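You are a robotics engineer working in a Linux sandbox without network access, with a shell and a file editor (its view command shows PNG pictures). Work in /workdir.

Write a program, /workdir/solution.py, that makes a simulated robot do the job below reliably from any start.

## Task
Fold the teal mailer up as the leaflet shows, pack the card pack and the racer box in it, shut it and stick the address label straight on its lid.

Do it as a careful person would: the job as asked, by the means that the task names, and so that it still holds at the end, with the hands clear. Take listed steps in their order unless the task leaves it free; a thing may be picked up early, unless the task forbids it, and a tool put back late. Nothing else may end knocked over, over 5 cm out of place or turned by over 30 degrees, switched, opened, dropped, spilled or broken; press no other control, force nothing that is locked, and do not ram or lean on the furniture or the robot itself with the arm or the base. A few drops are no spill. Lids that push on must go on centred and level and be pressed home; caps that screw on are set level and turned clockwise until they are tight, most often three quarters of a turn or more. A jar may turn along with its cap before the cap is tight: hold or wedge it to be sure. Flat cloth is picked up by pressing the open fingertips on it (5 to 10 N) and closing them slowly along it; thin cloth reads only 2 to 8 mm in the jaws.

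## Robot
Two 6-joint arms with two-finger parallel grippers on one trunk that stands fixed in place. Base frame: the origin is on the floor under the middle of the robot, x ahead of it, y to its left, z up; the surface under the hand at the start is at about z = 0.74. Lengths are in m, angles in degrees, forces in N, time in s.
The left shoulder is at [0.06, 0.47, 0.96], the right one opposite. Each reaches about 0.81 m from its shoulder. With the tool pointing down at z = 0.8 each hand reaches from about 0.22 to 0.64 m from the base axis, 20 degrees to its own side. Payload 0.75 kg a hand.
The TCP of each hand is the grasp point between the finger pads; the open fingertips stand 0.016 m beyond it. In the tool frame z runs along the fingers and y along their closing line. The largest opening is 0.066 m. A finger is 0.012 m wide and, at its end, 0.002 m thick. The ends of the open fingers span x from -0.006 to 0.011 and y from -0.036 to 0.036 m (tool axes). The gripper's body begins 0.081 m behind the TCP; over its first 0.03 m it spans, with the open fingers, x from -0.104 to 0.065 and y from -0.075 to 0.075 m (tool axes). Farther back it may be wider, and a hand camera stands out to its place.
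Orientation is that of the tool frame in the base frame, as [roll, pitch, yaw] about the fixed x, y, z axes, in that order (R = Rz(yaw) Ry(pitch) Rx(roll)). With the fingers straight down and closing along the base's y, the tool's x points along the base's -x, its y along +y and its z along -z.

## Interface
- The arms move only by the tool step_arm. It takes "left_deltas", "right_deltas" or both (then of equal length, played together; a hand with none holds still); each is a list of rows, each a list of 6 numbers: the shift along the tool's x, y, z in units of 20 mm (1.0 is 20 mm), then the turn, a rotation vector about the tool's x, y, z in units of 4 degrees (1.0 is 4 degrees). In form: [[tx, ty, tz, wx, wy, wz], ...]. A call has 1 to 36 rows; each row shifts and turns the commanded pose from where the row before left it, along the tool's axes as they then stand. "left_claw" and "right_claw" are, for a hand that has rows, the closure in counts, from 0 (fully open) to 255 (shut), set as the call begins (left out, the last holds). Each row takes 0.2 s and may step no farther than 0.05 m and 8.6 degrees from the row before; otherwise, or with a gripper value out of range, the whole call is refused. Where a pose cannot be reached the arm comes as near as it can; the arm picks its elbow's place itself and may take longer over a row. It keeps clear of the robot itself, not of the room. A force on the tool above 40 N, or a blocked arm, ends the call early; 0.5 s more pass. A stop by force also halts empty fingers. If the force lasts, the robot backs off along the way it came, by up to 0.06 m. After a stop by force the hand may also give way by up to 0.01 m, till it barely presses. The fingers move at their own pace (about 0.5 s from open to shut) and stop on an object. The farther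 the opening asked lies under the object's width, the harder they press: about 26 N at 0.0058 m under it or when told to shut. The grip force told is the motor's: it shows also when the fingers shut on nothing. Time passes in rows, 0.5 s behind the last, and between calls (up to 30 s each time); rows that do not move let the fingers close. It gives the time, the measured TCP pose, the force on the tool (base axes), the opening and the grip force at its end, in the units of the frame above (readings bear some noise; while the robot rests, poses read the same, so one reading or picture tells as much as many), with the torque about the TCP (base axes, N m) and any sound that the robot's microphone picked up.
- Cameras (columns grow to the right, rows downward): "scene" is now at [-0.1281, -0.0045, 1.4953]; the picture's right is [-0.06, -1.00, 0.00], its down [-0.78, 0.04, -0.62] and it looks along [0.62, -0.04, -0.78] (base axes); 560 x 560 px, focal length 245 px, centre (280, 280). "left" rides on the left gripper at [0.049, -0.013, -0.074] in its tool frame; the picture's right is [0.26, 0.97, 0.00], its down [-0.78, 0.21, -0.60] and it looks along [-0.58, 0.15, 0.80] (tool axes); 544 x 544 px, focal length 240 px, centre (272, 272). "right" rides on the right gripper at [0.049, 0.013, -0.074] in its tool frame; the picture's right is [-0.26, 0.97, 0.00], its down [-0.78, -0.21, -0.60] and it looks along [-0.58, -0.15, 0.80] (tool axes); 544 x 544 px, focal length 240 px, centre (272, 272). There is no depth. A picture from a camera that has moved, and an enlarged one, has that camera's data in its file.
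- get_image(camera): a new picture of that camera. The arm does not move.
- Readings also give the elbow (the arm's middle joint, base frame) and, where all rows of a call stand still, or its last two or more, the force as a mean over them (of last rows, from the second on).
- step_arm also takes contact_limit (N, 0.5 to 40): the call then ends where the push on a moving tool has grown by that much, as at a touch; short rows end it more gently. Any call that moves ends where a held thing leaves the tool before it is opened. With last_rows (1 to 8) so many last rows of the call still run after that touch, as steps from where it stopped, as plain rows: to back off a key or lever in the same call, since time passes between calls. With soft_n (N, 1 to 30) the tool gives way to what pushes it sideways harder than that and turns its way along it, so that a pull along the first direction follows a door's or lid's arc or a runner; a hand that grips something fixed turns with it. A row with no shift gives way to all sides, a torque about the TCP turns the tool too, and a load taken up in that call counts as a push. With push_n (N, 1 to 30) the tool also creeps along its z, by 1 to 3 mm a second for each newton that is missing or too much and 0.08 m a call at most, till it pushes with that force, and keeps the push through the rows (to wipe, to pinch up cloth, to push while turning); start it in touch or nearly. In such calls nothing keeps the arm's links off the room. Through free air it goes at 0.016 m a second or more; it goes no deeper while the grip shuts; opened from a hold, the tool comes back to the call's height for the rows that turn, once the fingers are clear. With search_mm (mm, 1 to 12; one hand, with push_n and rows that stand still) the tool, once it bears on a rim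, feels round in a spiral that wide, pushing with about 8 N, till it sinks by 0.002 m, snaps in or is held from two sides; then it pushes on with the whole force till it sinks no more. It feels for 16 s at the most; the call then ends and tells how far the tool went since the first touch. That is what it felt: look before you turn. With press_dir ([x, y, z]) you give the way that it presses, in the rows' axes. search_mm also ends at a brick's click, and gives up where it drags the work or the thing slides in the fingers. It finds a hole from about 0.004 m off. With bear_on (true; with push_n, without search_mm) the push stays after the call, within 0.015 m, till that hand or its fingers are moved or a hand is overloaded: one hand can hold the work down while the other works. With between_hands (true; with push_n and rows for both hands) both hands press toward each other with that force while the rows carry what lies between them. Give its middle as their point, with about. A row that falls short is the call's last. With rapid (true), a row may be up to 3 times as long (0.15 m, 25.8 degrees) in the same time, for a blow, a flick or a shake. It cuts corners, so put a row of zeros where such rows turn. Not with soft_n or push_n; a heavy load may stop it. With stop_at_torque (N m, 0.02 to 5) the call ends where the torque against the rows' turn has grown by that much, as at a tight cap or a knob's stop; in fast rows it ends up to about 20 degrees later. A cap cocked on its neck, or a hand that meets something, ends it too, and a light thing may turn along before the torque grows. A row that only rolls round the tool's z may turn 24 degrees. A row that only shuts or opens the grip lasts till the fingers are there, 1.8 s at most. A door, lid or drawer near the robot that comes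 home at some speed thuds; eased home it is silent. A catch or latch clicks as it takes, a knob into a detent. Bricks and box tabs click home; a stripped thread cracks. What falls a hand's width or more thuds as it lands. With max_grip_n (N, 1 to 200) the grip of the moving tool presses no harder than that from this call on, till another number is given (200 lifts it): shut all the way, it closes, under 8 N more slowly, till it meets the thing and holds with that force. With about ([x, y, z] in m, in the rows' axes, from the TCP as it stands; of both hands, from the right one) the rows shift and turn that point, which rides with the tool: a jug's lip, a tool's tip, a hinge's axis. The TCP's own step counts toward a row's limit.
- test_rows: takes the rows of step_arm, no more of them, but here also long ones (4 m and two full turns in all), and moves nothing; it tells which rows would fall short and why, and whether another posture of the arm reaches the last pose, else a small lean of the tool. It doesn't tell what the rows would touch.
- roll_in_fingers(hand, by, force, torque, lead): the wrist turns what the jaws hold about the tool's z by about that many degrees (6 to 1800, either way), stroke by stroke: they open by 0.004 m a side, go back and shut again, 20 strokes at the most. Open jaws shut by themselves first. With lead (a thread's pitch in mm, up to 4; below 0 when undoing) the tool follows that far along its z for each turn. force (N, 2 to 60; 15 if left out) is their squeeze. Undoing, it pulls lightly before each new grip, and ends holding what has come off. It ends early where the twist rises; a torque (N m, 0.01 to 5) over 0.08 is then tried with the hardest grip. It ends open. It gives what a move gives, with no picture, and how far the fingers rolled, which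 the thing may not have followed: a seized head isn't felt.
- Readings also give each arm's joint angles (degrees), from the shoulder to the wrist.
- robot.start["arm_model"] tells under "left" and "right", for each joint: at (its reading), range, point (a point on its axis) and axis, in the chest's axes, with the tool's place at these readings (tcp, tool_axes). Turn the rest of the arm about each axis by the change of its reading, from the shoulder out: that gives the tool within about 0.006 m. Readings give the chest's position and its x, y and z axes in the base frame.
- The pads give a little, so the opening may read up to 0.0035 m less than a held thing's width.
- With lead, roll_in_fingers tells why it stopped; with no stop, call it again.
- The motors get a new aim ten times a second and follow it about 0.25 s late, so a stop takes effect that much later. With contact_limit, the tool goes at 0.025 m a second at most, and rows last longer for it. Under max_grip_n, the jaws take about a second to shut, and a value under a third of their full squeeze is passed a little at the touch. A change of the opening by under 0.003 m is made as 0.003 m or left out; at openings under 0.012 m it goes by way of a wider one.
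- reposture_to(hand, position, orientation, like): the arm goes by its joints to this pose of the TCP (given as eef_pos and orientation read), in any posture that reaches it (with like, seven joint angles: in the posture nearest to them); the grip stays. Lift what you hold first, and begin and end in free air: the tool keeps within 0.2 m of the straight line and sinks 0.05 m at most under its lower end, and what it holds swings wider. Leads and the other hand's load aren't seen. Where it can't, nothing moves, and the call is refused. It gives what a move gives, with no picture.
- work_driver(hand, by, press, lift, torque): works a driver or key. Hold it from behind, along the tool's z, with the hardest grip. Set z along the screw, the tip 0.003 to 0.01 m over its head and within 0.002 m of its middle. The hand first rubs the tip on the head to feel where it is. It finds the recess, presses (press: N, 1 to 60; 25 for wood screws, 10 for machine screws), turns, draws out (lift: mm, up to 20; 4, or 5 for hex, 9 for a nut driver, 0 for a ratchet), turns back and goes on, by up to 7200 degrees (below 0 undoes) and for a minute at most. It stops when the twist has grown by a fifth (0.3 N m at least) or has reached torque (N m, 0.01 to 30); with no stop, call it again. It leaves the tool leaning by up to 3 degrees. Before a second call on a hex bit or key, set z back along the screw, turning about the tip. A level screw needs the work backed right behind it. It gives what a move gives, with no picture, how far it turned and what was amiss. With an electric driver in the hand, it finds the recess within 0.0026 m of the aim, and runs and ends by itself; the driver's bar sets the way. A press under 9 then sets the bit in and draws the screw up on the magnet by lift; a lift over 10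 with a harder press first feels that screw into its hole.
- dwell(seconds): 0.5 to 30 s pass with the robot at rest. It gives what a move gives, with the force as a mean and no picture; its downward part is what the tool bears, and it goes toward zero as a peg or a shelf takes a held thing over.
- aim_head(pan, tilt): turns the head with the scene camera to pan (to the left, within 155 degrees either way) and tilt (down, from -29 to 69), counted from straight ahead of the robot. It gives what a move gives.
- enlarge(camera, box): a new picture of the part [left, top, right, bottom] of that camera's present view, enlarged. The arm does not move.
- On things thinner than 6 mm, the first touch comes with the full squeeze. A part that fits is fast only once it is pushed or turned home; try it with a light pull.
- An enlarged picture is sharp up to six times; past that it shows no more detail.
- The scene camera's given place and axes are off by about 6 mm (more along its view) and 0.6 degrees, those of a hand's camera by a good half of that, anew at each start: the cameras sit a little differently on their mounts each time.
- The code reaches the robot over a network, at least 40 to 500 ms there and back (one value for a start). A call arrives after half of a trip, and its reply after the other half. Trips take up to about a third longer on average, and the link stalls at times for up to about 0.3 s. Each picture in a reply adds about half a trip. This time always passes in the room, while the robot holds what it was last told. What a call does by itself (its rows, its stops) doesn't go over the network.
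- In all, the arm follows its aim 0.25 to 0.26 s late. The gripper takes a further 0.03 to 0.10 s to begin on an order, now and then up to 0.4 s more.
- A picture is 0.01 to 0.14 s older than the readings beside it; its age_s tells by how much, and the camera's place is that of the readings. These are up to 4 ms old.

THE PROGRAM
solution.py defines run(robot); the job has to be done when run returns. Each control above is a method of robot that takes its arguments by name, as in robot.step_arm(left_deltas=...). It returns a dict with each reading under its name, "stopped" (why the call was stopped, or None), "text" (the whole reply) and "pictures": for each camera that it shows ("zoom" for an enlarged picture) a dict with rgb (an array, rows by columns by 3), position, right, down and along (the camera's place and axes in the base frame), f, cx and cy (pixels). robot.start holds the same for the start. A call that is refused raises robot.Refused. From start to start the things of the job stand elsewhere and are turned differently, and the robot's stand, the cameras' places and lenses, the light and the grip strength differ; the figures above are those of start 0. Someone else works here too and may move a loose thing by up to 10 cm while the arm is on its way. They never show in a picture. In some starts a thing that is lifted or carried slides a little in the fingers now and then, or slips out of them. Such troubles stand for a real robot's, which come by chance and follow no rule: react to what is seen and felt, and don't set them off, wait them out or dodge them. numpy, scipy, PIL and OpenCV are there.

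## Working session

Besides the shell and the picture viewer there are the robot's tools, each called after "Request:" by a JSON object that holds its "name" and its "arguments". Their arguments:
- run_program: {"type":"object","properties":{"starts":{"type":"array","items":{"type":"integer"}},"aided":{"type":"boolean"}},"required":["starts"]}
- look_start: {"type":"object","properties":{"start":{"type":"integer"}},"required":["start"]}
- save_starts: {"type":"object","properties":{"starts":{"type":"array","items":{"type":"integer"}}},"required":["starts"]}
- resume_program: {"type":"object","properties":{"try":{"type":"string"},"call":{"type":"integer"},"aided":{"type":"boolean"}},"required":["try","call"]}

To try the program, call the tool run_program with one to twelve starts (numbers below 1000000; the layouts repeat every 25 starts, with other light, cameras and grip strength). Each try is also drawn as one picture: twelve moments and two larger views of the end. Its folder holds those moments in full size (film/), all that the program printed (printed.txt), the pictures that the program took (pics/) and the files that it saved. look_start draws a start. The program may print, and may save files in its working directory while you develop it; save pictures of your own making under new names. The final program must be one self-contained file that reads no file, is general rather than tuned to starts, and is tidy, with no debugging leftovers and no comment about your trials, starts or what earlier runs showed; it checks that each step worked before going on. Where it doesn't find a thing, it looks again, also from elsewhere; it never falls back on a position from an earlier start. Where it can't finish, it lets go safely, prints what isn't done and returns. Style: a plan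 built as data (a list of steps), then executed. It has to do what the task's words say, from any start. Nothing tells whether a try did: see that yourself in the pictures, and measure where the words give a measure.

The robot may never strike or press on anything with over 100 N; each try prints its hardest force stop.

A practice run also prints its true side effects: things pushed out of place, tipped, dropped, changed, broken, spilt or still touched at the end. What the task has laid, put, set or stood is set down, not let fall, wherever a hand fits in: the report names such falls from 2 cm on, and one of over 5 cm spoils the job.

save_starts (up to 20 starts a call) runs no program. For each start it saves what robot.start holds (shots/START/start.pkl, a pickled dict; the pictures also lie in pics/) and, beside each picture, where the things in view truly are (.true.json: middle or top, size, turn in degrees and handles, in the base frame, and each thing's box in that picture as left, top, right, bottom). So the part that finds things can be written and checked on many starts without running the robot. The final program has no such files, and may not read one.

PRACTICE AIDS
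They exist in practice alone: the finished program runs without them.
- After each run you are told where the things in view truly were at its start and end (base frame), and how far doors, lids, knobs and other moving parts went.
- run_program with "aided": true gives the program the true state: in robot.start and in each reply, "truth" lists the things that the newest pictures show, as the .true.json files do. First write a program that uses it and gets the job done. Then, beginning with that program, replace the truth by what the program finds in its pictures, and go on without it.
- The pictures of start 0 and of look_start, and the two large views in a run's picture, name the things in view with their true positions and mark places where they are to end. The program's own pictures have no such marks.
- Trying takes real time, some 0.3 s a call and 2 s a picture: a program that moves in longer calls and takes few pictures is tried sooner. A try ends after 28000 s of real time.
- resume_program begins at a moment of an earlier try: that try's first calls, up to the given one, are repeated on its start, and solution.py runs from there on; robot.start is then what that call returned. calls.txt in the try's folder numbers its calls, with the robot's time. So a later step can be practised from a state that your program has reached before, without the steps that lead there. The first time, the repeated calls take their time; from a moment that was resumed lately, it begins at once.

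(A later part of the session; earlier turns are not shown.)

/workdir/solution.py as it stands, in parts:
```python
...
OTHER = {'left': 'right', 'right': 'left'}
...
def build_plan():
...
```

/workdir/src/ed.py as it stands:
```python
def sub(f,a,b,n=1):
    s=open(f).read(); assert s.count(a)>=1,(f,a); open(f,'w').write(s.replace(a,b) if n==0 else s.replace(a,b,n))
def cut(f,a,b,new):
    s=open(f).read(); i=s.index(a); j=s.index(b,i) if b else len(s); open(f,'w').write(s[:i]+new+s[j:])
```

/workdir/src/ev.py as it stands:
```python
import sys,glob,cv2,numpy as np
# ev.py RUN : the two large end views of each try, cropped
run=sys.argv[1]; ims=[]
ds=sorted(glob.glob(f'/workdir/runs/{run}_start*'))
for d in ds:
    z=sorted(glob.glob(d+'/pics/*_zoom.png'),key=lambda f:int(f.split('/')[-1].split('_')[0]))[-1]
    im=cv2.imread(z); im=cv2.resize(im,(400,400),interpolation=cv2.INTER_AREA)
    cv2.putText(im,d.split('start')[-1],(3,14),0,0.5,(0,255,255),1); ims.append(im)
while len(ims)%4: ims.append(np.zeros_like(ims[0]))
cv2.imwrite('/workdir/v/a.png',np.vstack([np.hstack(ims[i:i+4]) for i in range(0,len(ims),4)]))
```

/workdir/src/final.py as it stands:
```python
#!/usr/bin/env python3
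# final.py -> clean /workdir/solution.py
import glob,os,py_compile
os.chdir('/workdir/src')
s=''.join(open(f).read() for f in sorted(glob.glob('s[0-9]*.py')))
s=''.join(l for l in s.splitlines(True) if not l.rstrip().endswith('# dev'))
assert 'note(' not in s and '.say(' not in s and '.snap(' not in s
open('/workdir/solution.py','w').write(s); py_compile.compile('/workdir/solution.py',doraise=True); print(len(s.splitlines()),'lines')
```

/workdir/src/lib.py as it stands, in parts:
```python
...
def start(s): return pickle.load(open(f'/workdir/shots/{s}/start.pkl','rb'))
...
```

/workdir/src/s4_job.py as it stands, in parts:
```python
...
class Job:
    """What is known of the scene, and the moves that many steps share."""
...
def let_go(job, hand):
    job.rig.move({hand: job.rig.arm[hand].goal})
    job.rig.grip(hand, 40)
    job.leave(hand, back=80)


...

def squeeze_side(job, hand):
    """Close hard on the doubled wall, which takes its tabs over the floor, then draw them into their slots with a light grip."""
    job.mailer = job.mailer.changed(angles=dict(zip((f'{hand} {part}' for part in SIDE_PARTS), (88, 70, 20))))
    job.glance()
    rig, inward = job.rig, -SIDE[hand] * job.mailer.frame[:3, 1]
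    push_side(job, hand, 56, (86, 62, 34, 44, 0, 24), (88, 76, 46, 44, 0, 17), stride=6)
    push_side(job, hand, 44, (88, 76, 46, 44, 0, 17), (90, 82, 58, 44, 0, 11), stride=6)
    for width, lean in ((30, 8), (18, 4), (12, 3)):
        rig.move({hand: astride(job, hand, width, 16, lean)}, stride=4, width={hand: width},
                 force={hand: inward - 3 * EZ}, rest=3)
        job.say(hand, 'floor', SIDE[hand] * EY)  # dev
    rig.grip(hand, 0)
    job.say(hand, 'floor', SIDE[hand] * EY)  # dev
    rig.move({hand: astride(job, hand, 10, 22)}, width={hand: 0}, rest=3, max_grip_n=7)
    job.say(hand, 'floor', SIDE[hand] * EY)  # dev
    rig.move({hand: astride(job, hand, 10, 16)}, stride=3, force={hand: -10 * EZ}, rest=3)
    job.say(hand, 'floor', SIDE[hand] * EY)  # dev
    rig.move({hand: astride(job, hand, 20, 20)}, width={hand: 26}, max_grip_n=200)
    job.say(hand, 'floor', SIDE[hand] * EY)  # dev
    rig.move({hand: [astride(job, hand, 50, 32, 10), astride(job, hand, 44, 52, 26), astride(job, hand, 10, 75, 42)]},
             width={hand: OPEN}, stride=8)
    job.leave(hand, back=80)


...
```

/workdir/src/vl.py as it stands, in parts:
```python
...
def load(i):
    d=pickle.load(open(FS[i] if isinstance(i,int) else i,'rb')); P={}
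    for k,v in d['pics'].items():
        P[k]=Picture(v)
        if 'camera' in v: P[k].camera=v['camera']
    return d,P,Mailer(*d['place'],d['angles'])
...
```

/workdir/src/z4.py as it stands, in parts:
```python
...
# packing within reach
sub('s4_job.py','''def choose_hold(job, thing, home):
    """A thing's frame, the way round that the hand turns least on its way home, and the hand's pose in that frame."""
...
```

```bash
cd /workdir/src; cmp old/final_a.py ../solution.py && echo fallback-in-place; sed -n '/^== 508/,/^== 664/p' ../runs/112_start91/log.txt | cut -c1-210; sed -n 509,548p ../runs/112_start91/calls.txt | tr '\n' ';'; python3 ev.py 112
```

```text
fallback-in-place
== 508 t935 r1153 roll the right side wall over the ears till its tabs click #0.0
  check 0.3 0.1 176 173
 glance 515 [384.  62.  -1.] [12.  2.  0.] bw=91 low=89 rfe=80/83 rbe=83
   jump 517 teal mailer [ 1. -4. 20.] 0 tilt 7
   jump 519 teal mailer [  0.   2. -19.] 0 tilt 2
 glance 525 [386.  64.  -1.] [12.  2. -1.] bw=91 low=89 rfe=80/90 rbe=83/90 row=88 rwt=70/73 riw=20/12
STOP 527 stopped in row 4 (right hand): the held thing left the tool; the commanded pose is now the measured one
trouble {'right': (array([ 62.,  40.,  89., -41.,  34.,  97.]), (np.float64(5.787625406765064), np.float64(2.1291890849082193)))}
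NOTE 535 heard : click, click
STOP 536 stopped in row 1 (right hand): the force on the tool passed its limit at 40 N (the readings are from after the
trouble {'right': (array([ 65.,  47.,  83., -44.,  47.,  95.]), (np.float64(28.162979966378657), np.float64(2.1481754732485734)))}
SETBACK a move was stopped: stopped in row 1 (right hand): the force on the tool passed its limit at 40 N (the readings are from after the stop); the commanded pose is now the measured one
  quality False 0.91
  quality False 0.84
look 548 [383.  62.  -1.] [11.  1. -0.] low=89 row=89 rwt=90/83 riw=90/96
== 548 t1002 r1260 roll the right side wall over the ears till its tabs click #1.0
  check 0.5 0.0 139 135
 glance 557 [384.  63.  -1.] [12.  2. -0.] bw=91 low=89 row=89? rwt=90/83 riw=90/96
 glance 560 [384.  64.  -2.] [12.  3. -1.] bw=91? low=89 row=88 rwt=70/83 riw=20/96
STOP 569 stopped in row 2 (right hand): the force on the tool passed its limit at 40 N (the readings are from after the
trouble {'right': (array([ 65.,  47.,  83., -44.,  48.,  96.]), (np.float64(42.46441789680039), np.float64(3.781042631975644)))}
SETBACK a move was stopped: stopped in row 2 (right hand): the force on the tool passed its limit at 40 N (the readings are from after the stop); the commanded pose is now the measured one
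  quality False 0.92
  quality False 0.86
look 581 [382.  63.  -1.] [11.  1. -0.] low=89 row=89 rwt=90/84 riw=90/96
== 581 t1055 r1331 roll the right side wall over the ears till its tabs click #2.0
  check 0.4 0.1 141 137
 glance 587 [383.  62.  -2.] [11.  2.  0.] bw=91 low=89 row=89? rwt=90/84 riw=90/96
 glance 590 [382.  63.  -2.] [11.  2. -0.] bw=91? low=89 row=88 rwt=70/84 riw=20/96
  quality False 0.92
look 609 [382.  64.  -1.] [11.  1. -0.] low=89 row=89 rwt=90/85
== 609 t1109 r1410 roll the right side wall over the ears till its tabs click #3.0
  check 0.4 0.1 143 138
 glance 615 [383.  64.  -2.] [12.  1. -1.] bw=91 low=89 row=89? rwt=90/85
 glance 618 [382.  66.  -2.] [12.  3.  0.] bw=91? low=89 row=88 rwt=70/85 riw=20/95
  quality False 0.93
look 637 [382.  65.  -2.] [11.  2. -1.] low=89 row=89
== 637 t1162 r1483 press the right side wall home #0.0
  check 0.3 0.1 153 150
  quality False 0.91
look 650 [383.  63.  -2.] [12.  2.  0.] low=89 row=89
== 650 t1179 r1499 slide the mailer into place for the packing #0.0
  check 0.3 0.0 145 143
   jump 655 teal mailer [  9. -64.   0.] 2 tilt 0
  quality False 0.93
look 664 [392.  -4.  -0.] [11.  1. -0.] low=89 row=89
== 664 t1204 r1527 pack the card pack #0.0
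509 941.0 s step_arm;510 941.0 s enlarge;511 943.2 s step_arm;512 944.2 s step_arm;513 945.8 s step_arm;514 946.8 s step_arm;515 946.9 s enlarge;516 949.3 s step_arm;517 950.7 s step_arm;518 953.1 s step_arm;519 954.9 s step_arm;520 956.0 s step_arm;521 959.5 s step_arm;522 960.7 s step_arm;523 962.5 s step_arm;524 967.5 s step_arm;525 967.6 s enlarge;526 970.1 s step_arm;527 971.8 s step_arm;528 972.8 s step_arm;529 974.0 s step_arm;530 976.0 s step_arm;531 978.2 s step_arm;532 980.1 s step_arm;533 981.7 s step_arm;534 983.1 s step_arm;535 984.8 s step_arm;536 985.6 s step_arm;537 987.6 s step_arm;538 990.3 s step_arm;539 992.2 s reposture_to;540 993.2 s step_arm;541 994.9 s step_arm;542 996.9 s step_arm;543 998.9 s step_arm;544 1000.9 s reposture_to;545 1001.9 s step_arm;546 1002.0 s enlarge;547 1002.2 s get_image;548 1002.3 s get_image;
```

View /workdir/v/a.png

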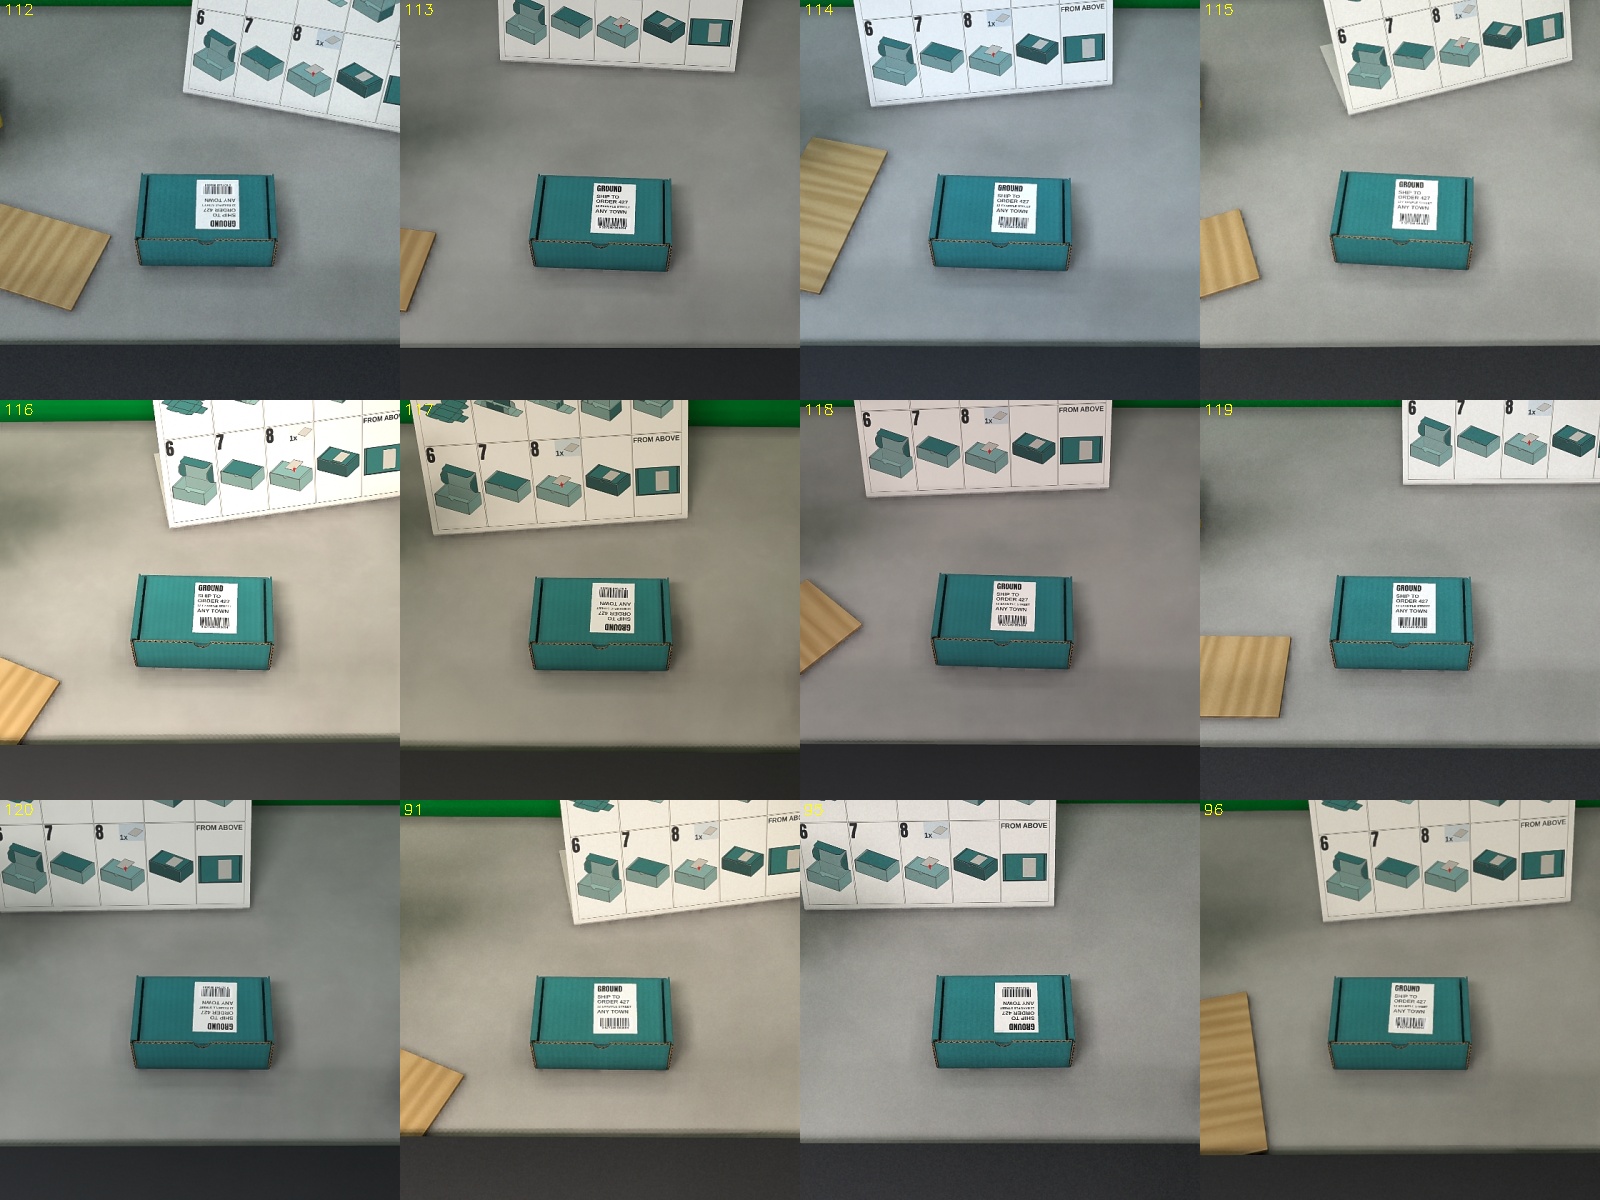

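```bash
cd /workdir/src; python3 - <<'E'
from ed import *
sub('s4_job.py',"""    squeeze_side(job, hand)
    let_go(job, OTHER[hand])
    job.clicks[hand] = rig.clicks - before
""","""    try:
        squeeze_side(job, hand)
        let_go(job, OTHER[hand])
    finally:
        job.clicks[hand] = rig.clicks - before
""")
E
python3 final.py; python3 lint.py; cp ../solution.py old/final_b.py; grep -n "# dev\|note(\|\.say(\|\.snap(\|truth\|open(" ../solution.py | head; diff old/final_a.py old/final_b.py; cd ..; python3 -c "
import pickle,importlib.util
s=importlib.util.spec_from_file_location('s','solution.py'); m=importlib.util.module_from_spec(s); s.loader.exec_module(m)
class R: start=pickle.load(open('shots/13/start.pkl','rb'))
j=m.Job(R); print(j.rig.gains, len(m.build_plan()))"
```

```text
2308 lines
unused top: ['run']
unused methods: []
unused attrs: []
UNDEFINED y in top
UNDEFINED x in top
UNDEFINED hand in top
UNDEFINED panel in top
UNDEFINED out_x in top
UNDEFINED out_y in top
UNDEFINED xs in top
UNDEFINED ys in top
UNDEFINED z in top
job/rig attrs unknown: {'values', 'items', 'STIFFNESS'}
lines 2308 longest 130 over 130: 0
[]
16a17
> TABLE_GREY = (1.0, 1.0, 0.945)
282a284,292
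> def white_balance(rgb):
>     """Gains for red, green and blue that take a strong colour cast out of a camera's view of the grey table."""
>     pixels = cv2.resize(np.asarray(rgb, np.float32), (64, 64), interpolation=cv2.INTER_AREA).reshape(-1, 3) + 1
>     casts, weakest = np.log(pixels / pixels[:, 1:2] / TABLE_GREY), pixels.min(1)
>     grey = (weakest > 0.75 * np.percentile(weakest, 85)) & (pixels.max(1) < 245) & (np.abs(casts).max(1) < 0.45)
>     cast = np.median(casts[grey], 0) if grey.any() else np.zeros(3)
>     return np.exp(np.clip(cast, -0.04, 0.04) - cast)
> 
> 
289a300
>         self.gains = {camera: white_balance(robot.start['pictures'][camera]['rgb']) for camera in ('scene', *HANDS)}
446c457
<         picture = Picture(self.call('get_image', camera=camera)['pictures'][camera])
---
>         picture = Picture(self.call('get_image', camera=camera)['pictures'][camera], self.gains[camera])
460c471
<         picture = Picture(self.call('enlarge', camera='scene', box=box)['pictures']['zoom'])
---
>         picture = Picture(self.call('enlarge', camera='scene', box=box)['pictures']['zoom'], self.gains['scene'])
471,472c482,483
<     def __init__(self, data):
<         self.rgb = np.asarray(data['rgb'], np.float32)
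---
>     def __init__(self, data, gains=1.0):
>         self.rgb = (np.asarray(data['rgb']) * gains).astype(np.float32)
1462a1474,1476
> SPLAY = 2.7                        # the front wall is held leaning out, or a side wall's top would land on its edge
> 
> 
1522,1523c1536,1537
< def box_grip(mailer, hand, packed=False):
<     """Pose of a hand that pinches the front wall: or a side wall of the packed box, clear of the lid's flaps."""
---
> def box_grip(mailer, hand, packed=False, splay=0.0):
>     """Pose of a hand that pinches the front wall and leans it out by splay, or that pinches a side of the packed box."""
1527c1541,1542
<     return mailer.frame @ pose(attitude(0, 22 * side, -90 * side), (-56.5, 48 * side, 39))
---
>     upright = pose(attitude(0, 22 * side, -90 * side), (-56.5, 48 * side, 39))
>     return mailer.frame @ about(PANELS['front wall'].hinge, EY, -splay) @ upright
1530,1532c1545,1547
< def hold_box(job, hand, place=None, packed=False):
<     """Pinch the front wall, slide the box to this place, and press it on the table."""
<     rig, tip = job.rig, box_grip(job.mailer, hand, packed)
---
> def hold_box(job, hand, place=None, packed=False, splay=0.0):
>     """Pinch a wall, and either slide the box to this place or press it on the table."""
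>     rig, tip = job.rig, box_grip(job.mailer, hand, packed, splay)
1542c1557
<     rig.move({hand: box_grip(job.mailer, hand, packed)}, force={hand: -12 * EZ * (place is None)})
---
>     rig.move({hand: box_grip(job.mailer, hand, packed, splay)}, force={hand: -12 * EZ * (place is None)})
1613c1628
<     level = box_grip(job.mailer, holder)
---
>     level = box_grip(job.mailer, holder, splay=SPLAY)
1680c1695
<     hold_box(job, OTHER[hand])
---
>     hold_box(job, OTHER[hand], splay=SPLAY)
1688,1690c1703,1707
<     squeeze_side(job, hand)
<     let_go(job, OTHER[hand])
<     job.clicks[hand] = rig.clicks - before
---
>     try:
>         squeeze_side(job, hand)
>         let_go(job, OTHER[hand])
>     finally:
>         job.clicks[hand] = rig.clicks - before
1707a1725,1729
> def can_lower(arm, tip):
>     """Whether the hand can go straight down to this pose from over the box's walls, with some reach to spare."""
>     return arm.reaches(shift(y=-3) @ tip, at_level(shift(y=-3) @ tip, 100))
> 
> 
1711,1712c1733,1737
<     for along in (0, -20):
<         hold = pose(attitude(-9, 0, 0), (along, 0, thing.size[2] - 11))
---
>     holds = [pose(attitude(-9, 0, 0), (along, 0, thing.size[2] - 11)) for along in (0, -20)]
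>     if not can_lower(arm, home @ holds[0]):
>         job.places['packing'] = job.mailer.place * (1, 1, 0) + (0, 15, 0)
>         raise Setback('the box stands too far to the right')
>     for hold in holds:
1743c1768
<     rig.move({'left': [raised(tip, 30), at_level(tip, 130)]}, stride=15, free=True)
---
>     rig.move({'left': [raised(tip, 30), at_level(tip, 100)]}, stride=15, free=True)
1759a1785
>         measured = inv(held.frame) @ arm.tip
1761c1787
<             hold = inv(held.frame) @ arm.tip
---
>             hold = next((way for way in (measured, pose(hold[:3, :3], measured[:3, 3])) if can_lower(arm, home @ way)), hold)
2039c2065,2066
<     The finger that is drawn out twists the label a little, so it is laid that much the other way.
---
>     The lower finger is tipped up to peel it off the glue. It twists the label a little as it is drawn out, so the
>     label is laid that much the other way.
2046c2073,2079
<     if not rig.enter('right', [tilted(35, z=120), tilted(20, y=-15, z=70), tilted(35), tilted(30, y=-35, z=-14)]):
---
>     def release():
>         low = tilted(30, y=-3.5, z=-14)
>         opened = finger(low[:3, :3], low[:3, 3], -EZ, 14)
>         peeled = raised(about(low[:3, 3], home[:3, 0], -20) @ opened, 1)
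>         return [low, opened, peeled, *(shift(*(up * EZ - out * home[:3, 1])) @ peeled for out, up in ((30, 0), (70, 15)))]
> 
>     if not rig.enter('right', [tilted(35, z=120), tilted(20, y=-15, z=70), *release()]):
2056c2089
<     low = tilted(30, y=-3.5, z=-14)
---
>     low, opened, peeled, *away = release()
2060,2061c2093
<     thumb = pose(job.axes(0, 27, 90), carry(home, (0, 19, 1)))
<     opened = finger(low[:3, :3], low[:3, 3], -EZ, 14)
---
>     thumb = pose(job.axes(0, 31, 90), carry(home, (0, 19, 1)))
2067c2099,2100
<         rig.move({'right': [shift(*(up * EZ - out * home[:3, 1])) @ opened for out, up in ((30, 0), (80, 15))]}, stride=4)
---
>         rig.move({'right': [between(opened, peeled, share) for share in SHARES[1:]]})
>         rig.move({'right': away}, stride=4)
2147c2180
<                   'packing': vec(392, np.clip(board - 240, -10, 20), 0), 'lid': vec(392, 20, 0)}
---
>                   'packing': vec(392, np.clip(board - 240, -3, 20), 0), 'lid': vec(392, 20, 0)}
{'scene': array([1.        , 1.        , 0.98083325]), 'left': array([1., 1., 1.]), 'right': array([1., 1., 1.])} 15
```

Request:
{"name": "run_program", "arguments": {"starts": [121,122,123,124,125,126,127,128,129,130,131,132]}}

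```text
start 121: the program ran to its end; ended at 1696 s after 978 calls; force stops 2, the hardest at 40 N; side effects: none; picture: runs/113_start121/film.png
truly, at the start (base frame, m): teal mailer middle [0.283, -0.042, 0.741], turned -72.0 degrees; card pack middle [0.407, 0.3, 0.758], turned 107.0 degrees; teal mailer inside top [0.286, -0.041, 0.743], turned -72.0 degrees; racer box middle [0.281, 0.268, 0.76], turned 100.0 degrees; address label middle [0.36, -0.429, 0.815], turned -128.0 degrees; teal mailer left back ear middle [0.331, 0.094, 0.741], turned to 0.0 degrees (shut 90.0, open 0.0); teal mailer left lid wing middle [0.418, 0.113, 0.741], turned to 0.0 degrees (shut 90.0, open 0.0); teal mailer right inner wall middle [0.343, -0.23, 0.741], turned to 0.0 degrees (shut 90.0, open 0.0); teal mailer right wall top middle [0.332, -0.196, 0.741], turned to 0.0 degrees (shut 90.0, open 0.0); teal mailer left outer wall middle [0.244, 0.078, 0.741], turned to -0.0 degrees (shut 90.0, open 0.0); teal mailer left wall top middle [0.233, 0.112, 0.741], turned to 0.0 degrees (shut 90.0, open 0.0); teal mailer right back ear middle [0.401, -0.125, 0.741], turned to 0.0 degrees (shut 90.0, open 0.0); teal mailer right outer wall middle [0.321, -0.162, 0.741], turned to -0.0 degrees (shut 90.0, open 0.0); teal mailer left inner wall middle [0.222, 0.145, 0.741], turned to 0.0 degrees (shut 90.0, open 0.0); teal mailer back wall middle [0.367, -0.015, 0.741], turned to -0.0 degrees (shut 90.0, open 0.0); teal mailer lid middle [0.451, 0.012, 0.741], turned to -0.0 degrees (shut 90.0, open 0.0)
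truly, at the end (base frame, m): address label middle [0.393, -0.003, 0.806], turned -92.0 degrees; order board middle [0.339, 0.283, 0.744], turned 104.0 degrees; label feeder middle [0.393, -0.454, 0.777], turned -128.0 degrees; teal mailer left wall top middle [0.394, 0.103, 0.806], turned to 92.0 degrees (shut 90.0, open 0.0); teal mailer left outer wall middle [0.394, 0.107, 0.774], turned to 89.6 degrees (shut 90.0, open 0.0); teal mailer left lid wing middle [0.395, 0.095, 0.78], turned to 89.1 degrees (shut 90.0, open 0.0); teal mailer right wall top middle [0.387, -0.077, 0.806], turned to 92.9 degrees (shut 90.0, open 0.0); teal mailer left inner wall middle [0.394, 0.099, 0.774], turned to 87.3 degrees (shut 90.0, open 0.0); teal mailer right outer wall middle [0.387, -0.08, 0.774], turned to 89.6 degrees (shut 90.0, open 0.0); teal mailer right lid wing middle [0.389, -0.069, 0.78], turned to 89.6 degrees (shut 90.0, open 0.0); teal mailer right inner wall middle [0.387, -0.073, 0.774], turned to 86.5 degrees (shut 90.0, open 0.0); teal mailer lid middle [0.391, 0.013, 0.804], turned to 91.5 degrees (shut 90.0, open 0.0); teal mailer front wall middle [0.334, 0.016, 0.774], turned to 89.4 degrees (shut 90.0, open 0.0); teal mailer tuck flap middle [0.337, 0.015, 0.773], turned to 88.1 degrees (shut 90.0, open 0.0); teal mailer back wall middle [0.447, 0.011, 0.774], turned to 90.9 degrees (shut 90.0, open 0.0); yellow towel middle [0.654, 0.475, 0.763], its own corners [[0.556, 0.428, 0.743], [0.681, 0.457, 0.743], [0.724, 0.561, 0.743], [0.516, 0.485, 0.743]], 26% lying open
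truly, parts that move: teal mailer left back ear turns from 90 (shut) to 0 (open) degrees: 0 at the start, -48.4 to 153.1 on the way, 89.5 at the end; teal mailer left lid wing turns from 90 (shut) to 0 (open) degrees: 0 at the start, 0 to 156.9 on the way, 89.1 at the end; teal mailer right inner wall turns from 90 (shut) to 0 (open) degrees: 0 at the start, -0.2 to 106 on the way, 86.5 at the end; teal mailer right wall top turns from 90 (shut) to 0 (open) degrees: 0 at the start, -0.1 to 99.7 on the way, 92.9 at the end; teal mailer left outer wall turns from 90 (shut) to 0 (open) degrees: -0 at the start, -0.1 to 90.4 on the way, 89.6 at the end; teal mailer left wall top turns from 90 (shut) to 0 (open) degrees: 0 at the start, 0 to 99.6 on the way, 92 at the end; teal mailer right back ear turns from 90 (shut) to 0 (open) degrees: 0 at the start, -53.3 to 149.9 on the way, 90 at the end; teal mailer right outer wall turns from 90 (shut) to 0 (open) degrees: -0 at the start, -0 to 90.4 on the way, 89.6 at the end
roll the left side wall over the ears till its tabs click: a move was stopped: stopped in row 6 (left hand): the force on the tool passed its limit at 40 N (the readings are from after the stop); the commanded pose is now the measured one
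roll the right side wall over the ears till its tabs click: a move was stopped: stopped in row 13 (right hand): the force on the tool passed its limit at 40 N (the readings are from after the stop); the commanded pose is now the measured one
The mailer is folded, packed, shut and labelled.

start 122: the program ran to its end; ended at 1829 s after 884 calls; force stops 0; side effects: none; picture: runs/113_start122/film.png
truly, at the start (base frame, m): teal mailer middle [0.344, -0.056, 0.741], turned -139.0 degrees; card pack middle [0.339, 0.321, 0.758], turned -102.0 degrees; teal mailer inside top [0.347, -0.059, 0.743], turned -139.0 degrees; racer box middle [0.465, 0.287, 0.76], turned -109.0 degrees; address label middle [0.373, -0.387, 0.815], turned -68.0 degrees; teal mailer left front ear middle [0.372, 0.086, 0.741], turned to -0.0 degrees (shut 90.0, open 0.0); order board middle [0.407, 0.302, 0.744], turned -105.0 degrees; teal mailer back wall middle [0.403, -0.123, 0.741], turned to -0.0 degrees (shut 90.0, open 0.0); teal mailer right back ear middle [0.316, -0.198, 0.741], turned to -0.0 degrees (shut 90.0, open 0.0); teal mailer right lid wing middle [0.381, -0.259, 0.741], turned to 0.0 degrees (shut 90.0, open 0.0); teal mailer lid middle [0.461, -0.189, 0.741], turned to 0.0 degrees (shut 90.0, open 0.0); teal mailer left inner wall middle [0.492, 0.074, 0.742], turned to 0.0 degrees (shut 90.0, open 0.0); teal mailer left wall top middle [0.466, 0.051, 0.742], turned to 0.0 degrees (shut 90.0, open 0.0); teal mailer left outer wall middle [0.439, 0.027, 0.741], turned to 0.0 degrees (shut 90.0, open 0.0); teal mailer right outer wall middle [0.25, -0.14, 0.742], turned to 0.0 degrees (shut 90.0, open 0.0); label feeder middle [0.411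, -0.372, 0.777], turned -68.0 degrees
truly, at the end (base frame, m): address label middle [0.392, -0.006, 0.806], turned -94.0 degrees; label feeder middle [0.411, -0.372, 0.777], turned -68.0 degrees; order board middle [0.407, 0.302, 0.744], turned -105.0 degrees; teal mailer left wall top middle [0.396, 0.099, 0.806], turned to 93.7 degrees (shut 90.0, open 0.0); teal mailer right wall top middle [0.384, -0.081, 0.807], turned to 85.1 degrees (shut 90.0, open 0.0); teal mailer left outer wall middle [0.396, 0.102, 0.774], turned to 89.6 degrees (shut 90.0, open 0.0); teal mailer left lid wing middle [0.397, 0.091, 0.78], turned to 89.4 degrees (shut 90.0, open 0.0); teal mailer left inner wall middle [0.396, 0.095, 0.774], turned to 85.7 degrees (shut 90.0, open 0.0); teal mailer right outer wall middle [0.383, -0.084, 0.774], turned to 89.6 degrees (shut 90.0, open 0.0); teal mailer right lid wing middle [0.386, -0.073, 0.78], turned to 89.7 degrees (shut 90.0, open 0.0); teal mailer right inner wall middle [0.384, -0.077, 0.775], turned to 94.3 degrees (shut 90.0, open 0.0); teal mailer lid middle [0.39, 0.009, 0.804], turned to 91.5 degrees (shut 90.0, open 0.0); teal mailer front wall middle [0.333, 0.013, 0.774], turned to 89.4 degrees (shut 90.0, open 0.0); teal mailer tuck flap middle [0.336, 0.013, 0.773], turned to 88.1 degrees (shut 90.0, open 0.0); teal mailer back wall middle [0.446, 0.005, 0.774], turned to 90.9 degrees (shut 90.0, open 0.0); yellow towel middle [0.704, 0.425, 0.763], its own corners [[0.606, 0.378, 0.743], [0.731, 0.407, 0.743], [0.774, 0.511, 0.743], [0.566, 0.435, 0.743]], 26% lying open
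truly, parts that move: teal mailer left front ear turns from 90 (shut) to 0 (open) degrees: -0 at the start, -41.9 to 146.7 on the way, 89.5 at the end; teal mailer back wall turns from 90 (shut) to 0 (open) degrees: -0 at the start, -0.7 to 153.8 on the way, 90.9 at the end; teal mailer right back ear turns from 90 (shut) to 0 (open) degrees: -0 at the start, -50.7 to 150 on the way, 89.5 at the end; teal mailer right lid wing turns from 90 (shut) to 0 (open) degrees: 0 at the start, 0 to 157.2 on the way, 89.7 at the end; teal mailer lid turns from 90 (shut) to 0 (open) degrees: 0 at the start, -2.3 to 91.5 on the way, 91.5 at the end; teal mailer left inner wall turns from 90 (shut) to 0 (open) degrees: 0 at the start, 0 to 99.3 on the way, 85.7 at the end; teal mailer left wall top turns from 90 (shut) to 0 (open) degrees: 0 at the start, 0 to 99.4 on the way, 93.7 at the end; teal mailer left outer wall turns from 90 (shut) to 0 (open) degrees: 0 at the start, -0.2 to 90.4 on the way, 89.6 at the end
The mailer is folded, packed, shut and labelled.

start 123: the program ran to its end; ended at 1433 s after 808 calls; force stops 0; side effects: none; picture: runs/113_start123/film.png
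truly, at the start (base frame, m): teal mailer middle [0.366, 0.063, 0.741], turned -73.0 degrees; card pack middle [0.359, 0.401, 0.758], turned -81.0 degrees; teal mailer inside top [0.37, 0.064, 0.743], turned -73.0 degrees; racer box middle [0.489, 0.415, 0.76], turned -88.0 degrees; address label middle [0.325, -0.341, 0.815], turned -120.0 degrees; order board middle [0.429, 0.409, 0.744], turned -84.0 degrees; teal mailer front wall middle [0.281, 0.038, 0.741], turned to 0.0 degrees (shut 90.0, open 0.0); teal mailer right front ear middle [0.315, -0.072, 0.741], turned to -0.0 degrees (shut 90.0, open 0.0); teal mailer left inner wall middle [0.31, 0.252, 0.741], turned to 0.0 degrees (shut 90.0, open 0.0); teal mailer right outer wall middle [0.402, -0.058, 0.741], turned to -0.0 degrees (shut 90.0, open 0.0); teal mailer left back ear middle [0.417, 0.198, 0.741], turned to 0.0 degrees (shut 90.0, open 0.0); teal mailer left wall top middle [0.32, 0.218, 0.741], turned to 0.0 degrees (shut 90.0, open 0.0); teal mailer right wall top middle [0.412, -0.092, 0.741], turned to 0.0 degrees (shut 90.0, open 0.0); teal mailer left lid wing middle [0.505, 0.215, 0.741], turned to 0.0 degrees (shut 90.0, open 0.0); teal mailer left front ear middle [0.249, 0.148, 0.741], turned to -0.0 degrees (shut 90.0, open 0.0); teal mailer right inner wall middle [0.423, -0.126, 0.741], turned to 0.0 degrees (shut 90.0, open 0.0)
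truly, at the end (base frame, m): address label middle [0.4, -0.007, 0.806], turned -95.0 degrees; label feeder middle [0.361, -0.361, 0.777], turned -120.0 degrees; order board middle [0.429, 0.409, 0.744], turned -84.0 degrees; teal mailer left wall top middle [0.406, 0.099, 0.807], turned to 88.3 degrees (shut 90.0, open 0.0); teal mailer right wall top middle [0.391, -0.081, 0.806], turned to 92.3 degrees (shut 90.0, open 0.0); teal mailer left outer wall middle [0.406, 0.102, 0.774], turned to 89.6 degrees (shut 90.0, open 0.0); teal mailer left lid wing middle [0.407, 0.091, 0.78], turned to 89.2 degrees (shut 90.0, open 0.0); teal mailer left inner wall middle [0.406, 0.095, 0.775], turned to 91.1 degrees (shut 90.0, open 0.0); teal mailer right outer wall middle [0.39, -0.084, 0.774], turned to 89.6 degrees (shut 90.0, open 0.0); teal mailer right lid wing middle [0.393, -0.073, 0.78], turned to 89.1 degrees (shut 90.0, open 0.0); teal mailer right inner wall middle [0.391, -0.077, 0.774], turned to 87.0 degrees (shut 90.0, open 0.0); teal mailer lid middle [0.399, 0.009, 0.804], turned to 91.5 degrees (shut 90.0, open 0.0); teal mailer front wall middle [0.342, 0.014, 0.774], turned to 89.4 degrees (shut 90.0, open 0.0); teal mailer tuck flap middle [0.345, 0.014, 0.773], turned to 88.1 degrees (shut 90.0, open 0.0); teal mailer back wall middle [0.454, 0.004, 0.774], turned to 90.9 degrees (shut 90.0, open 0.0)
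truly, parts that move: teal mailer front wall turns from 90 (shut) to 0 (open) degrees: 0 at the start, -0.4 to 150.8 on the way, 89.4 at the end; teal mailer right front ear turns from 90 (shut) to 0 (open) degrees: -0 at the start, -37.8 to 149.5 on the way, 89.5 at the end; teal mailer left inner wall turns from 90 (shut) to 0 (open) degrees: 0 at the start, 0 to 109.1 on the way, 91.1 at the end; teal mailer right outer wall turns from 90 (shut) to 0 (open) degrees: -0 at the start, -0 to 90.4 on the way, 89.6 at the end; teal mailer left back ear turns from 90 (shut) to 0 (open) degrees: 0 at the start, -47.6 to 151 on the way, 89.5 at the end; teal mailer left wall top turns from 90 (shut) to 0 (open) degrees: 0 at the start, 0 to 99.5 on the way, 88.3 at the end; teal mailer right wall top turns from 90 (shut) to 0 (open) degrees: 0 at the start, -0.4 to 99.7 on the way, 92.3 at the end; teal mailer left lid wing turns from 90 (shut) to 0 (open) degrees: 0 at the start, 0 to 157.2 on the way, 89.2 at the end
The mailer is folded, packed, shut and labelled.

start 124: the program ran to its end; ended at 1700 s after 847 calls; force stops 0; side effects: none; picture: runs/113_start124/film.png
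truly, at the start (base frame, m): teal mailer middle [0.33, -0.087, 0.741], turned -74.0 degrees; card pack middle [0.304, 0.297, 0.758], turned -29.0 degrees; teal mailer inside top [0.334, -0.086, 0.743], turned -74.0 degrees; racer box middle [0.373, 0.407, 0.76], turned -36.0 degrees; address label middle [0.284, -0.423, 0.815], turned -60.0 degrees; teal mailer left inner wall middle [0.277, 0.103, 0.741], turned to 0.0 degrees (shut 90.0, open 0.0); teal mailer left wall top middle [0.286, 0.069, 0.741], turned to 0.0 degrees (shut 90.0, open 0.0); teal mailer front wall middle [0.245, -0.111, 0.741], turned to 0.0 degrees (shut 90.0, open 0.0); teal mailer left outer wall middle [0.296, 0.034, 0.741], turned to -0.0 degrees (shut 90.0, open 0.0); teal mailer left back ear middle [0.383, 0.047, 0.741], turned to 0.0 degrees (shut 90.0, open 0.0); teal mailer left front ear middle [0.215, 0.0, 0.741], turned to -0.0 degrees (shut 90.0, open 0.0); teal mailer right front ear middle [0.277, -0.222, 0.741], turned to -0.0 degrees (shut 90.0, open 0.0); teal mailer back wall middle [0.416, -0.063, 0.741], turned to -0.0 degrees (shut 90.0, open 0.0); teal mailer right outer wall middle [0.364, -0.208, 0.741], turned to -0.0 degrees (shut 90.0, open 0.0); teal mailer left lid wing middle [0.471, 0.063, 0.741], turned to 0.0 degrees (shut 90.0, open 0.0); teal mailer right wall top middle [0.374, -0.243, 0.741], turned to 0.0 degrees (shut 90.0, open 0.0)
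truly, at the end (base frame, m): teal mailer middle [0.396, 0.013, 0.741], turned -95.0 degrees; address label middle [0.397, -0.003, 0.806], turned -95.0 degrees; label feeder middle [0.32, -0.402, 0.777], turned -60.0 degrees; order board middle [0.341, 0.356, 0.744], turned -32.0 degrees; teal mailer left wall top middle [0.403, 0.103, 0.806], turned to 93.1 degrees (shut 90.0, open 0.0); teal mailer right wall top middle [0.388, -0.077, 0.807], turned to 88.8 degrees (shut 90.0, open 0.0); teal mailer left outer wall middle [0.403, 0.106, 0.774], turned to 89.6 degrees (shut 90.0, open 0.0); teal mailer left lid wing middle [0.404, 0.095, 0.78], turned to 89.4 degrees (shut 90.0, open 0.0); teal mailer left inner wall middle [0.403, 0.099, 0.774], turned to 86.2 degrees (shut 90.0, open 0.0); teal mailer right outer wall middle [0.388, -0.081, 0.774], turned to 89.6 degrees (shut 90.0, open 0.0); teal mailer right lid wing middle [0.39, -0.069, 0.78], turned to 89.6 degrees (shut 90.0, open 0.0); teal mailer right inner wall middle [0.389, -0.073, 0.775], turned to 90.5 degrees (shut 90.0, open 0.0); teal mailer lid middle [0.396, 0.013, 0.804], turned to 91.5 degrees (shut 90.0, open 0.0); teal mailer front wall middle [0.339, 0.017, 0.774], turned to 89.4 degrees (shut 90.0, open 0.0); teal mailer tuck flap middle [0.342, 0.017, 0.773], turned to 88.1 degrees (shut 90.0, open 0.0); teal mailer back wall middle [0.451, 0.008, 0.774], turned to 90.9 degrees (shut 90.0, open 0.0)
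truly, parts that move: teal mailer left inner wall turns from 90 (shut) to 0 (open) degrees: 0 at the start, 0 to 109.3 on the way, 86.2 at the end; teal mailer left wall top turns from 90 (shut) to 0 (open) degrees: 0 at the start, 0 to 99.5 on the way, 93.1 at the end; teal mailer front wall turns from 90 (shut) to 0 (open) degrees: 0 at the start, -0.6 to 151.3 on the way, 89.4 at the end; teal mailer left outer wall turns from 90 (shut) to 0 (open) degrees: -0 at the start, -0 to 90.4 on the way, 89.6 at the end; teal mailer left back ear turns from 90 (shut) to 0 (open) degrees: 0 at the start, -47.1 to 153.6 on the way, 89.5 at the end; teal mailer left front ear turns from 90 (shut) to 0 (open) degrees: -0 at the start, -41.8 to 148.4 on the way, 89.5 at the end; teal mailer right front ear turns from 90 (shut) to 0 (open) degrees: -0 at the start, -40 to 149 on the way, 89.5 at the end; teal mailer back wall turns from 90 (shut) to 0 (open) degrees: -0 at the start, -0 to 154.4 on the way, 90.9 at the end
The mailer is folded, packed, shut and labelled.

start 125: the program ran to its end; ended at 1595 s after 900 calls; force stops 0; side effects: none; picture: runs/113_start125/film.png
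truly, at the start (base frame, m): teal mailer middle [0.286, -0.006, 0.741], turned -63.0 degrees; card pack middle [0.373, 0.294, 0.758], turned 17.0 degrees; teal mailer inside top [0.289, -0.004, 0.743], turned -63.0 degrees; racer box middle [0.342, 0.42, 0.76], turned 10.0 degrees; address label middle [0.338, -0.431, 0.815], turned -80.0 degrees; teal mailer right outer wall middle [0.344, -0.118, 0.741], turned to -0.0 degrees (shut 90.0, open 0.0); teal mailer right wall top middle [0.361, -0.149, 0.741], turned to 0.0 degrees (shut 90.0, open 0.0); teal mailer right back ear middle [0.417, -0.067, 0.741], turned to 0.0 degrees (shut 90.0, open 0.0); teal mailer right front ear middle [0.261, -0.148, 0.741], turned to -0.0 degrees (shut 90.0, open 0.0); teal mailer right inner wall middle [0.377, -0.181, 0.741], turned to 0.0 degrees (shut 90.0, open 0.0); teal mailer back wall middle [0.365, 0.035, 0.741], turned to -0.0 degrees (shut 90.0, open 0.0); teal mailer front wall middle [0.207, -0.047, 0.741], turned to 0.0 degrees (shut 90.0, open 0.0); teal mailer right lid wing middle [0.491, -0.018, 0.741], turned to 0.0 degrees (shut 90.0, open 0.0); teal mailer lid middle [0.442, 0.076, 0.741], turned to -0.0 degrees (shut 90.0, open 0.0); teal mailer left lid wing middle [0.394, 0.17, 0.741], turned to 0.0 degrees (shut 90.0, open 0.0); teal mailer left outer wall middle [0.228, 0.106, 0.741], turned to -0.0 degrees (shut 90.0, open 0.0)
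truly, at the end (base frame, m): address label middle [0.393, -0.003, 0.806], turned -93.0 degrees; label feeder middle [0.379, -0.424, 0.777], turned -80.0 degrees; order board middle [0.357, 0.363, 0.744], turned 14.0 degrees; teal mailer left wall top middle [0.396, 0.103, 0.807], turned to 89.1 degrees (shut 90.0, open 0.0); teal mailer right wall top middle [0.391, -0.077, 0.806], turned to 92.3 degrees (shut 90.0, open 0.0); teal mailer left outer wall middle [0.396, 0.106, 0.774], turned to 89.6 degrees (shut 90.0, open 0.0); teal mailer left lid wing middle [0.398, 0.095, 0.78], turned to 89.1 degrees (shut 90.0, open 0.0); teal mailer left inner wall middle [0.396, 0.099, 0.775], turned to 90.2 degrees (shut 90.0, open 0.0); teal mailer right outer wall middle [0.391, -0.081, 0.774], turned to 89.6 degrees (shut 90.0, open 0.0); teal mailer right lid wing middle [0.392, -0.07, 0.78], turned to 89.1 degrees (shut 90.0, open 0.0); teal mailer right inner wall middle [0.391, -0.073, 0.774], turned to 87.1 degrees (shut 90.0, open 0.0); teal mailer lid middle [0.394, 0.013, 0.804], turned to 91.5 degrees (shut 90.0, open 0.0); teal mailer front wall middle [0.337, 0.015, 0.774], turned to 89.4 degrees (shut 90.0, open 0.0); teal mailer tuck flap middle [0.34, 0.015, 0.773], turned to 88.1 degrees (shut 90.0, open 0.0); teal mailer back wall middle [0.45, 0.011, 0.774], turned to 90.9 degrees (shut 90.0, open 0.0); yellow towel middle [0.654, 0.475, 0.763], its own corners [[0.556, 0.428, 0.743], [0.681, 0.457, 0.743], [0.724, 0.561, 0.743], [0.516, 0.485, 0.743]], 26% lying open
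truly, parts that move: teal mailer right outer wall turns from 90 (shut) to 0 (open) degrees: -0 at the start, -0 to 90.4 on the way, 89.6 at the end; teal mailer right wall top turns from 90 (shut) to 0 (open) degrees: 0 at the start, -0.4 to 99.7 on the way, 92.3 at the end; teal mailer right back ear turns from 90 (shut) to 0 (open) degrees: 0 at the start, -52.1 to 152.9 on the way, 89.5 at the end; teal mailer right front ear turns from 90 (shut) to 0 (open) degrees: -0 at the start, -35.1 to 151.8 on the way, 89.5 at the end; teal mailer right inner wall turns from 90 (shut) to 0 (open) degrees: 0 at the start, 0 to 108.6 on the way, 87.1 at the end; teal mailer back wall turns from 90 (shut) to 0 (open) degrees: -0 at the start, -0 to 154.2 on the way, 90.9 at the end; teal mailer front wall turns from 90 (shut) to 0 (open) degrees: 0 at the start, -0.3 to 150.1 on the way, 89.4 at the end; teal mailer right lid wing turns from 90 (shut) to 0 (open) degrees: 0 at the start, -0.3 to 157.1 on the way, 89.1 at the end
The mailer is folded, packed, shut and labelled.

start 126: the program ran to its end; ended at 1670 s after 842 calls; force stops 0; side effects: none; picture: runs/113_start126/film.png
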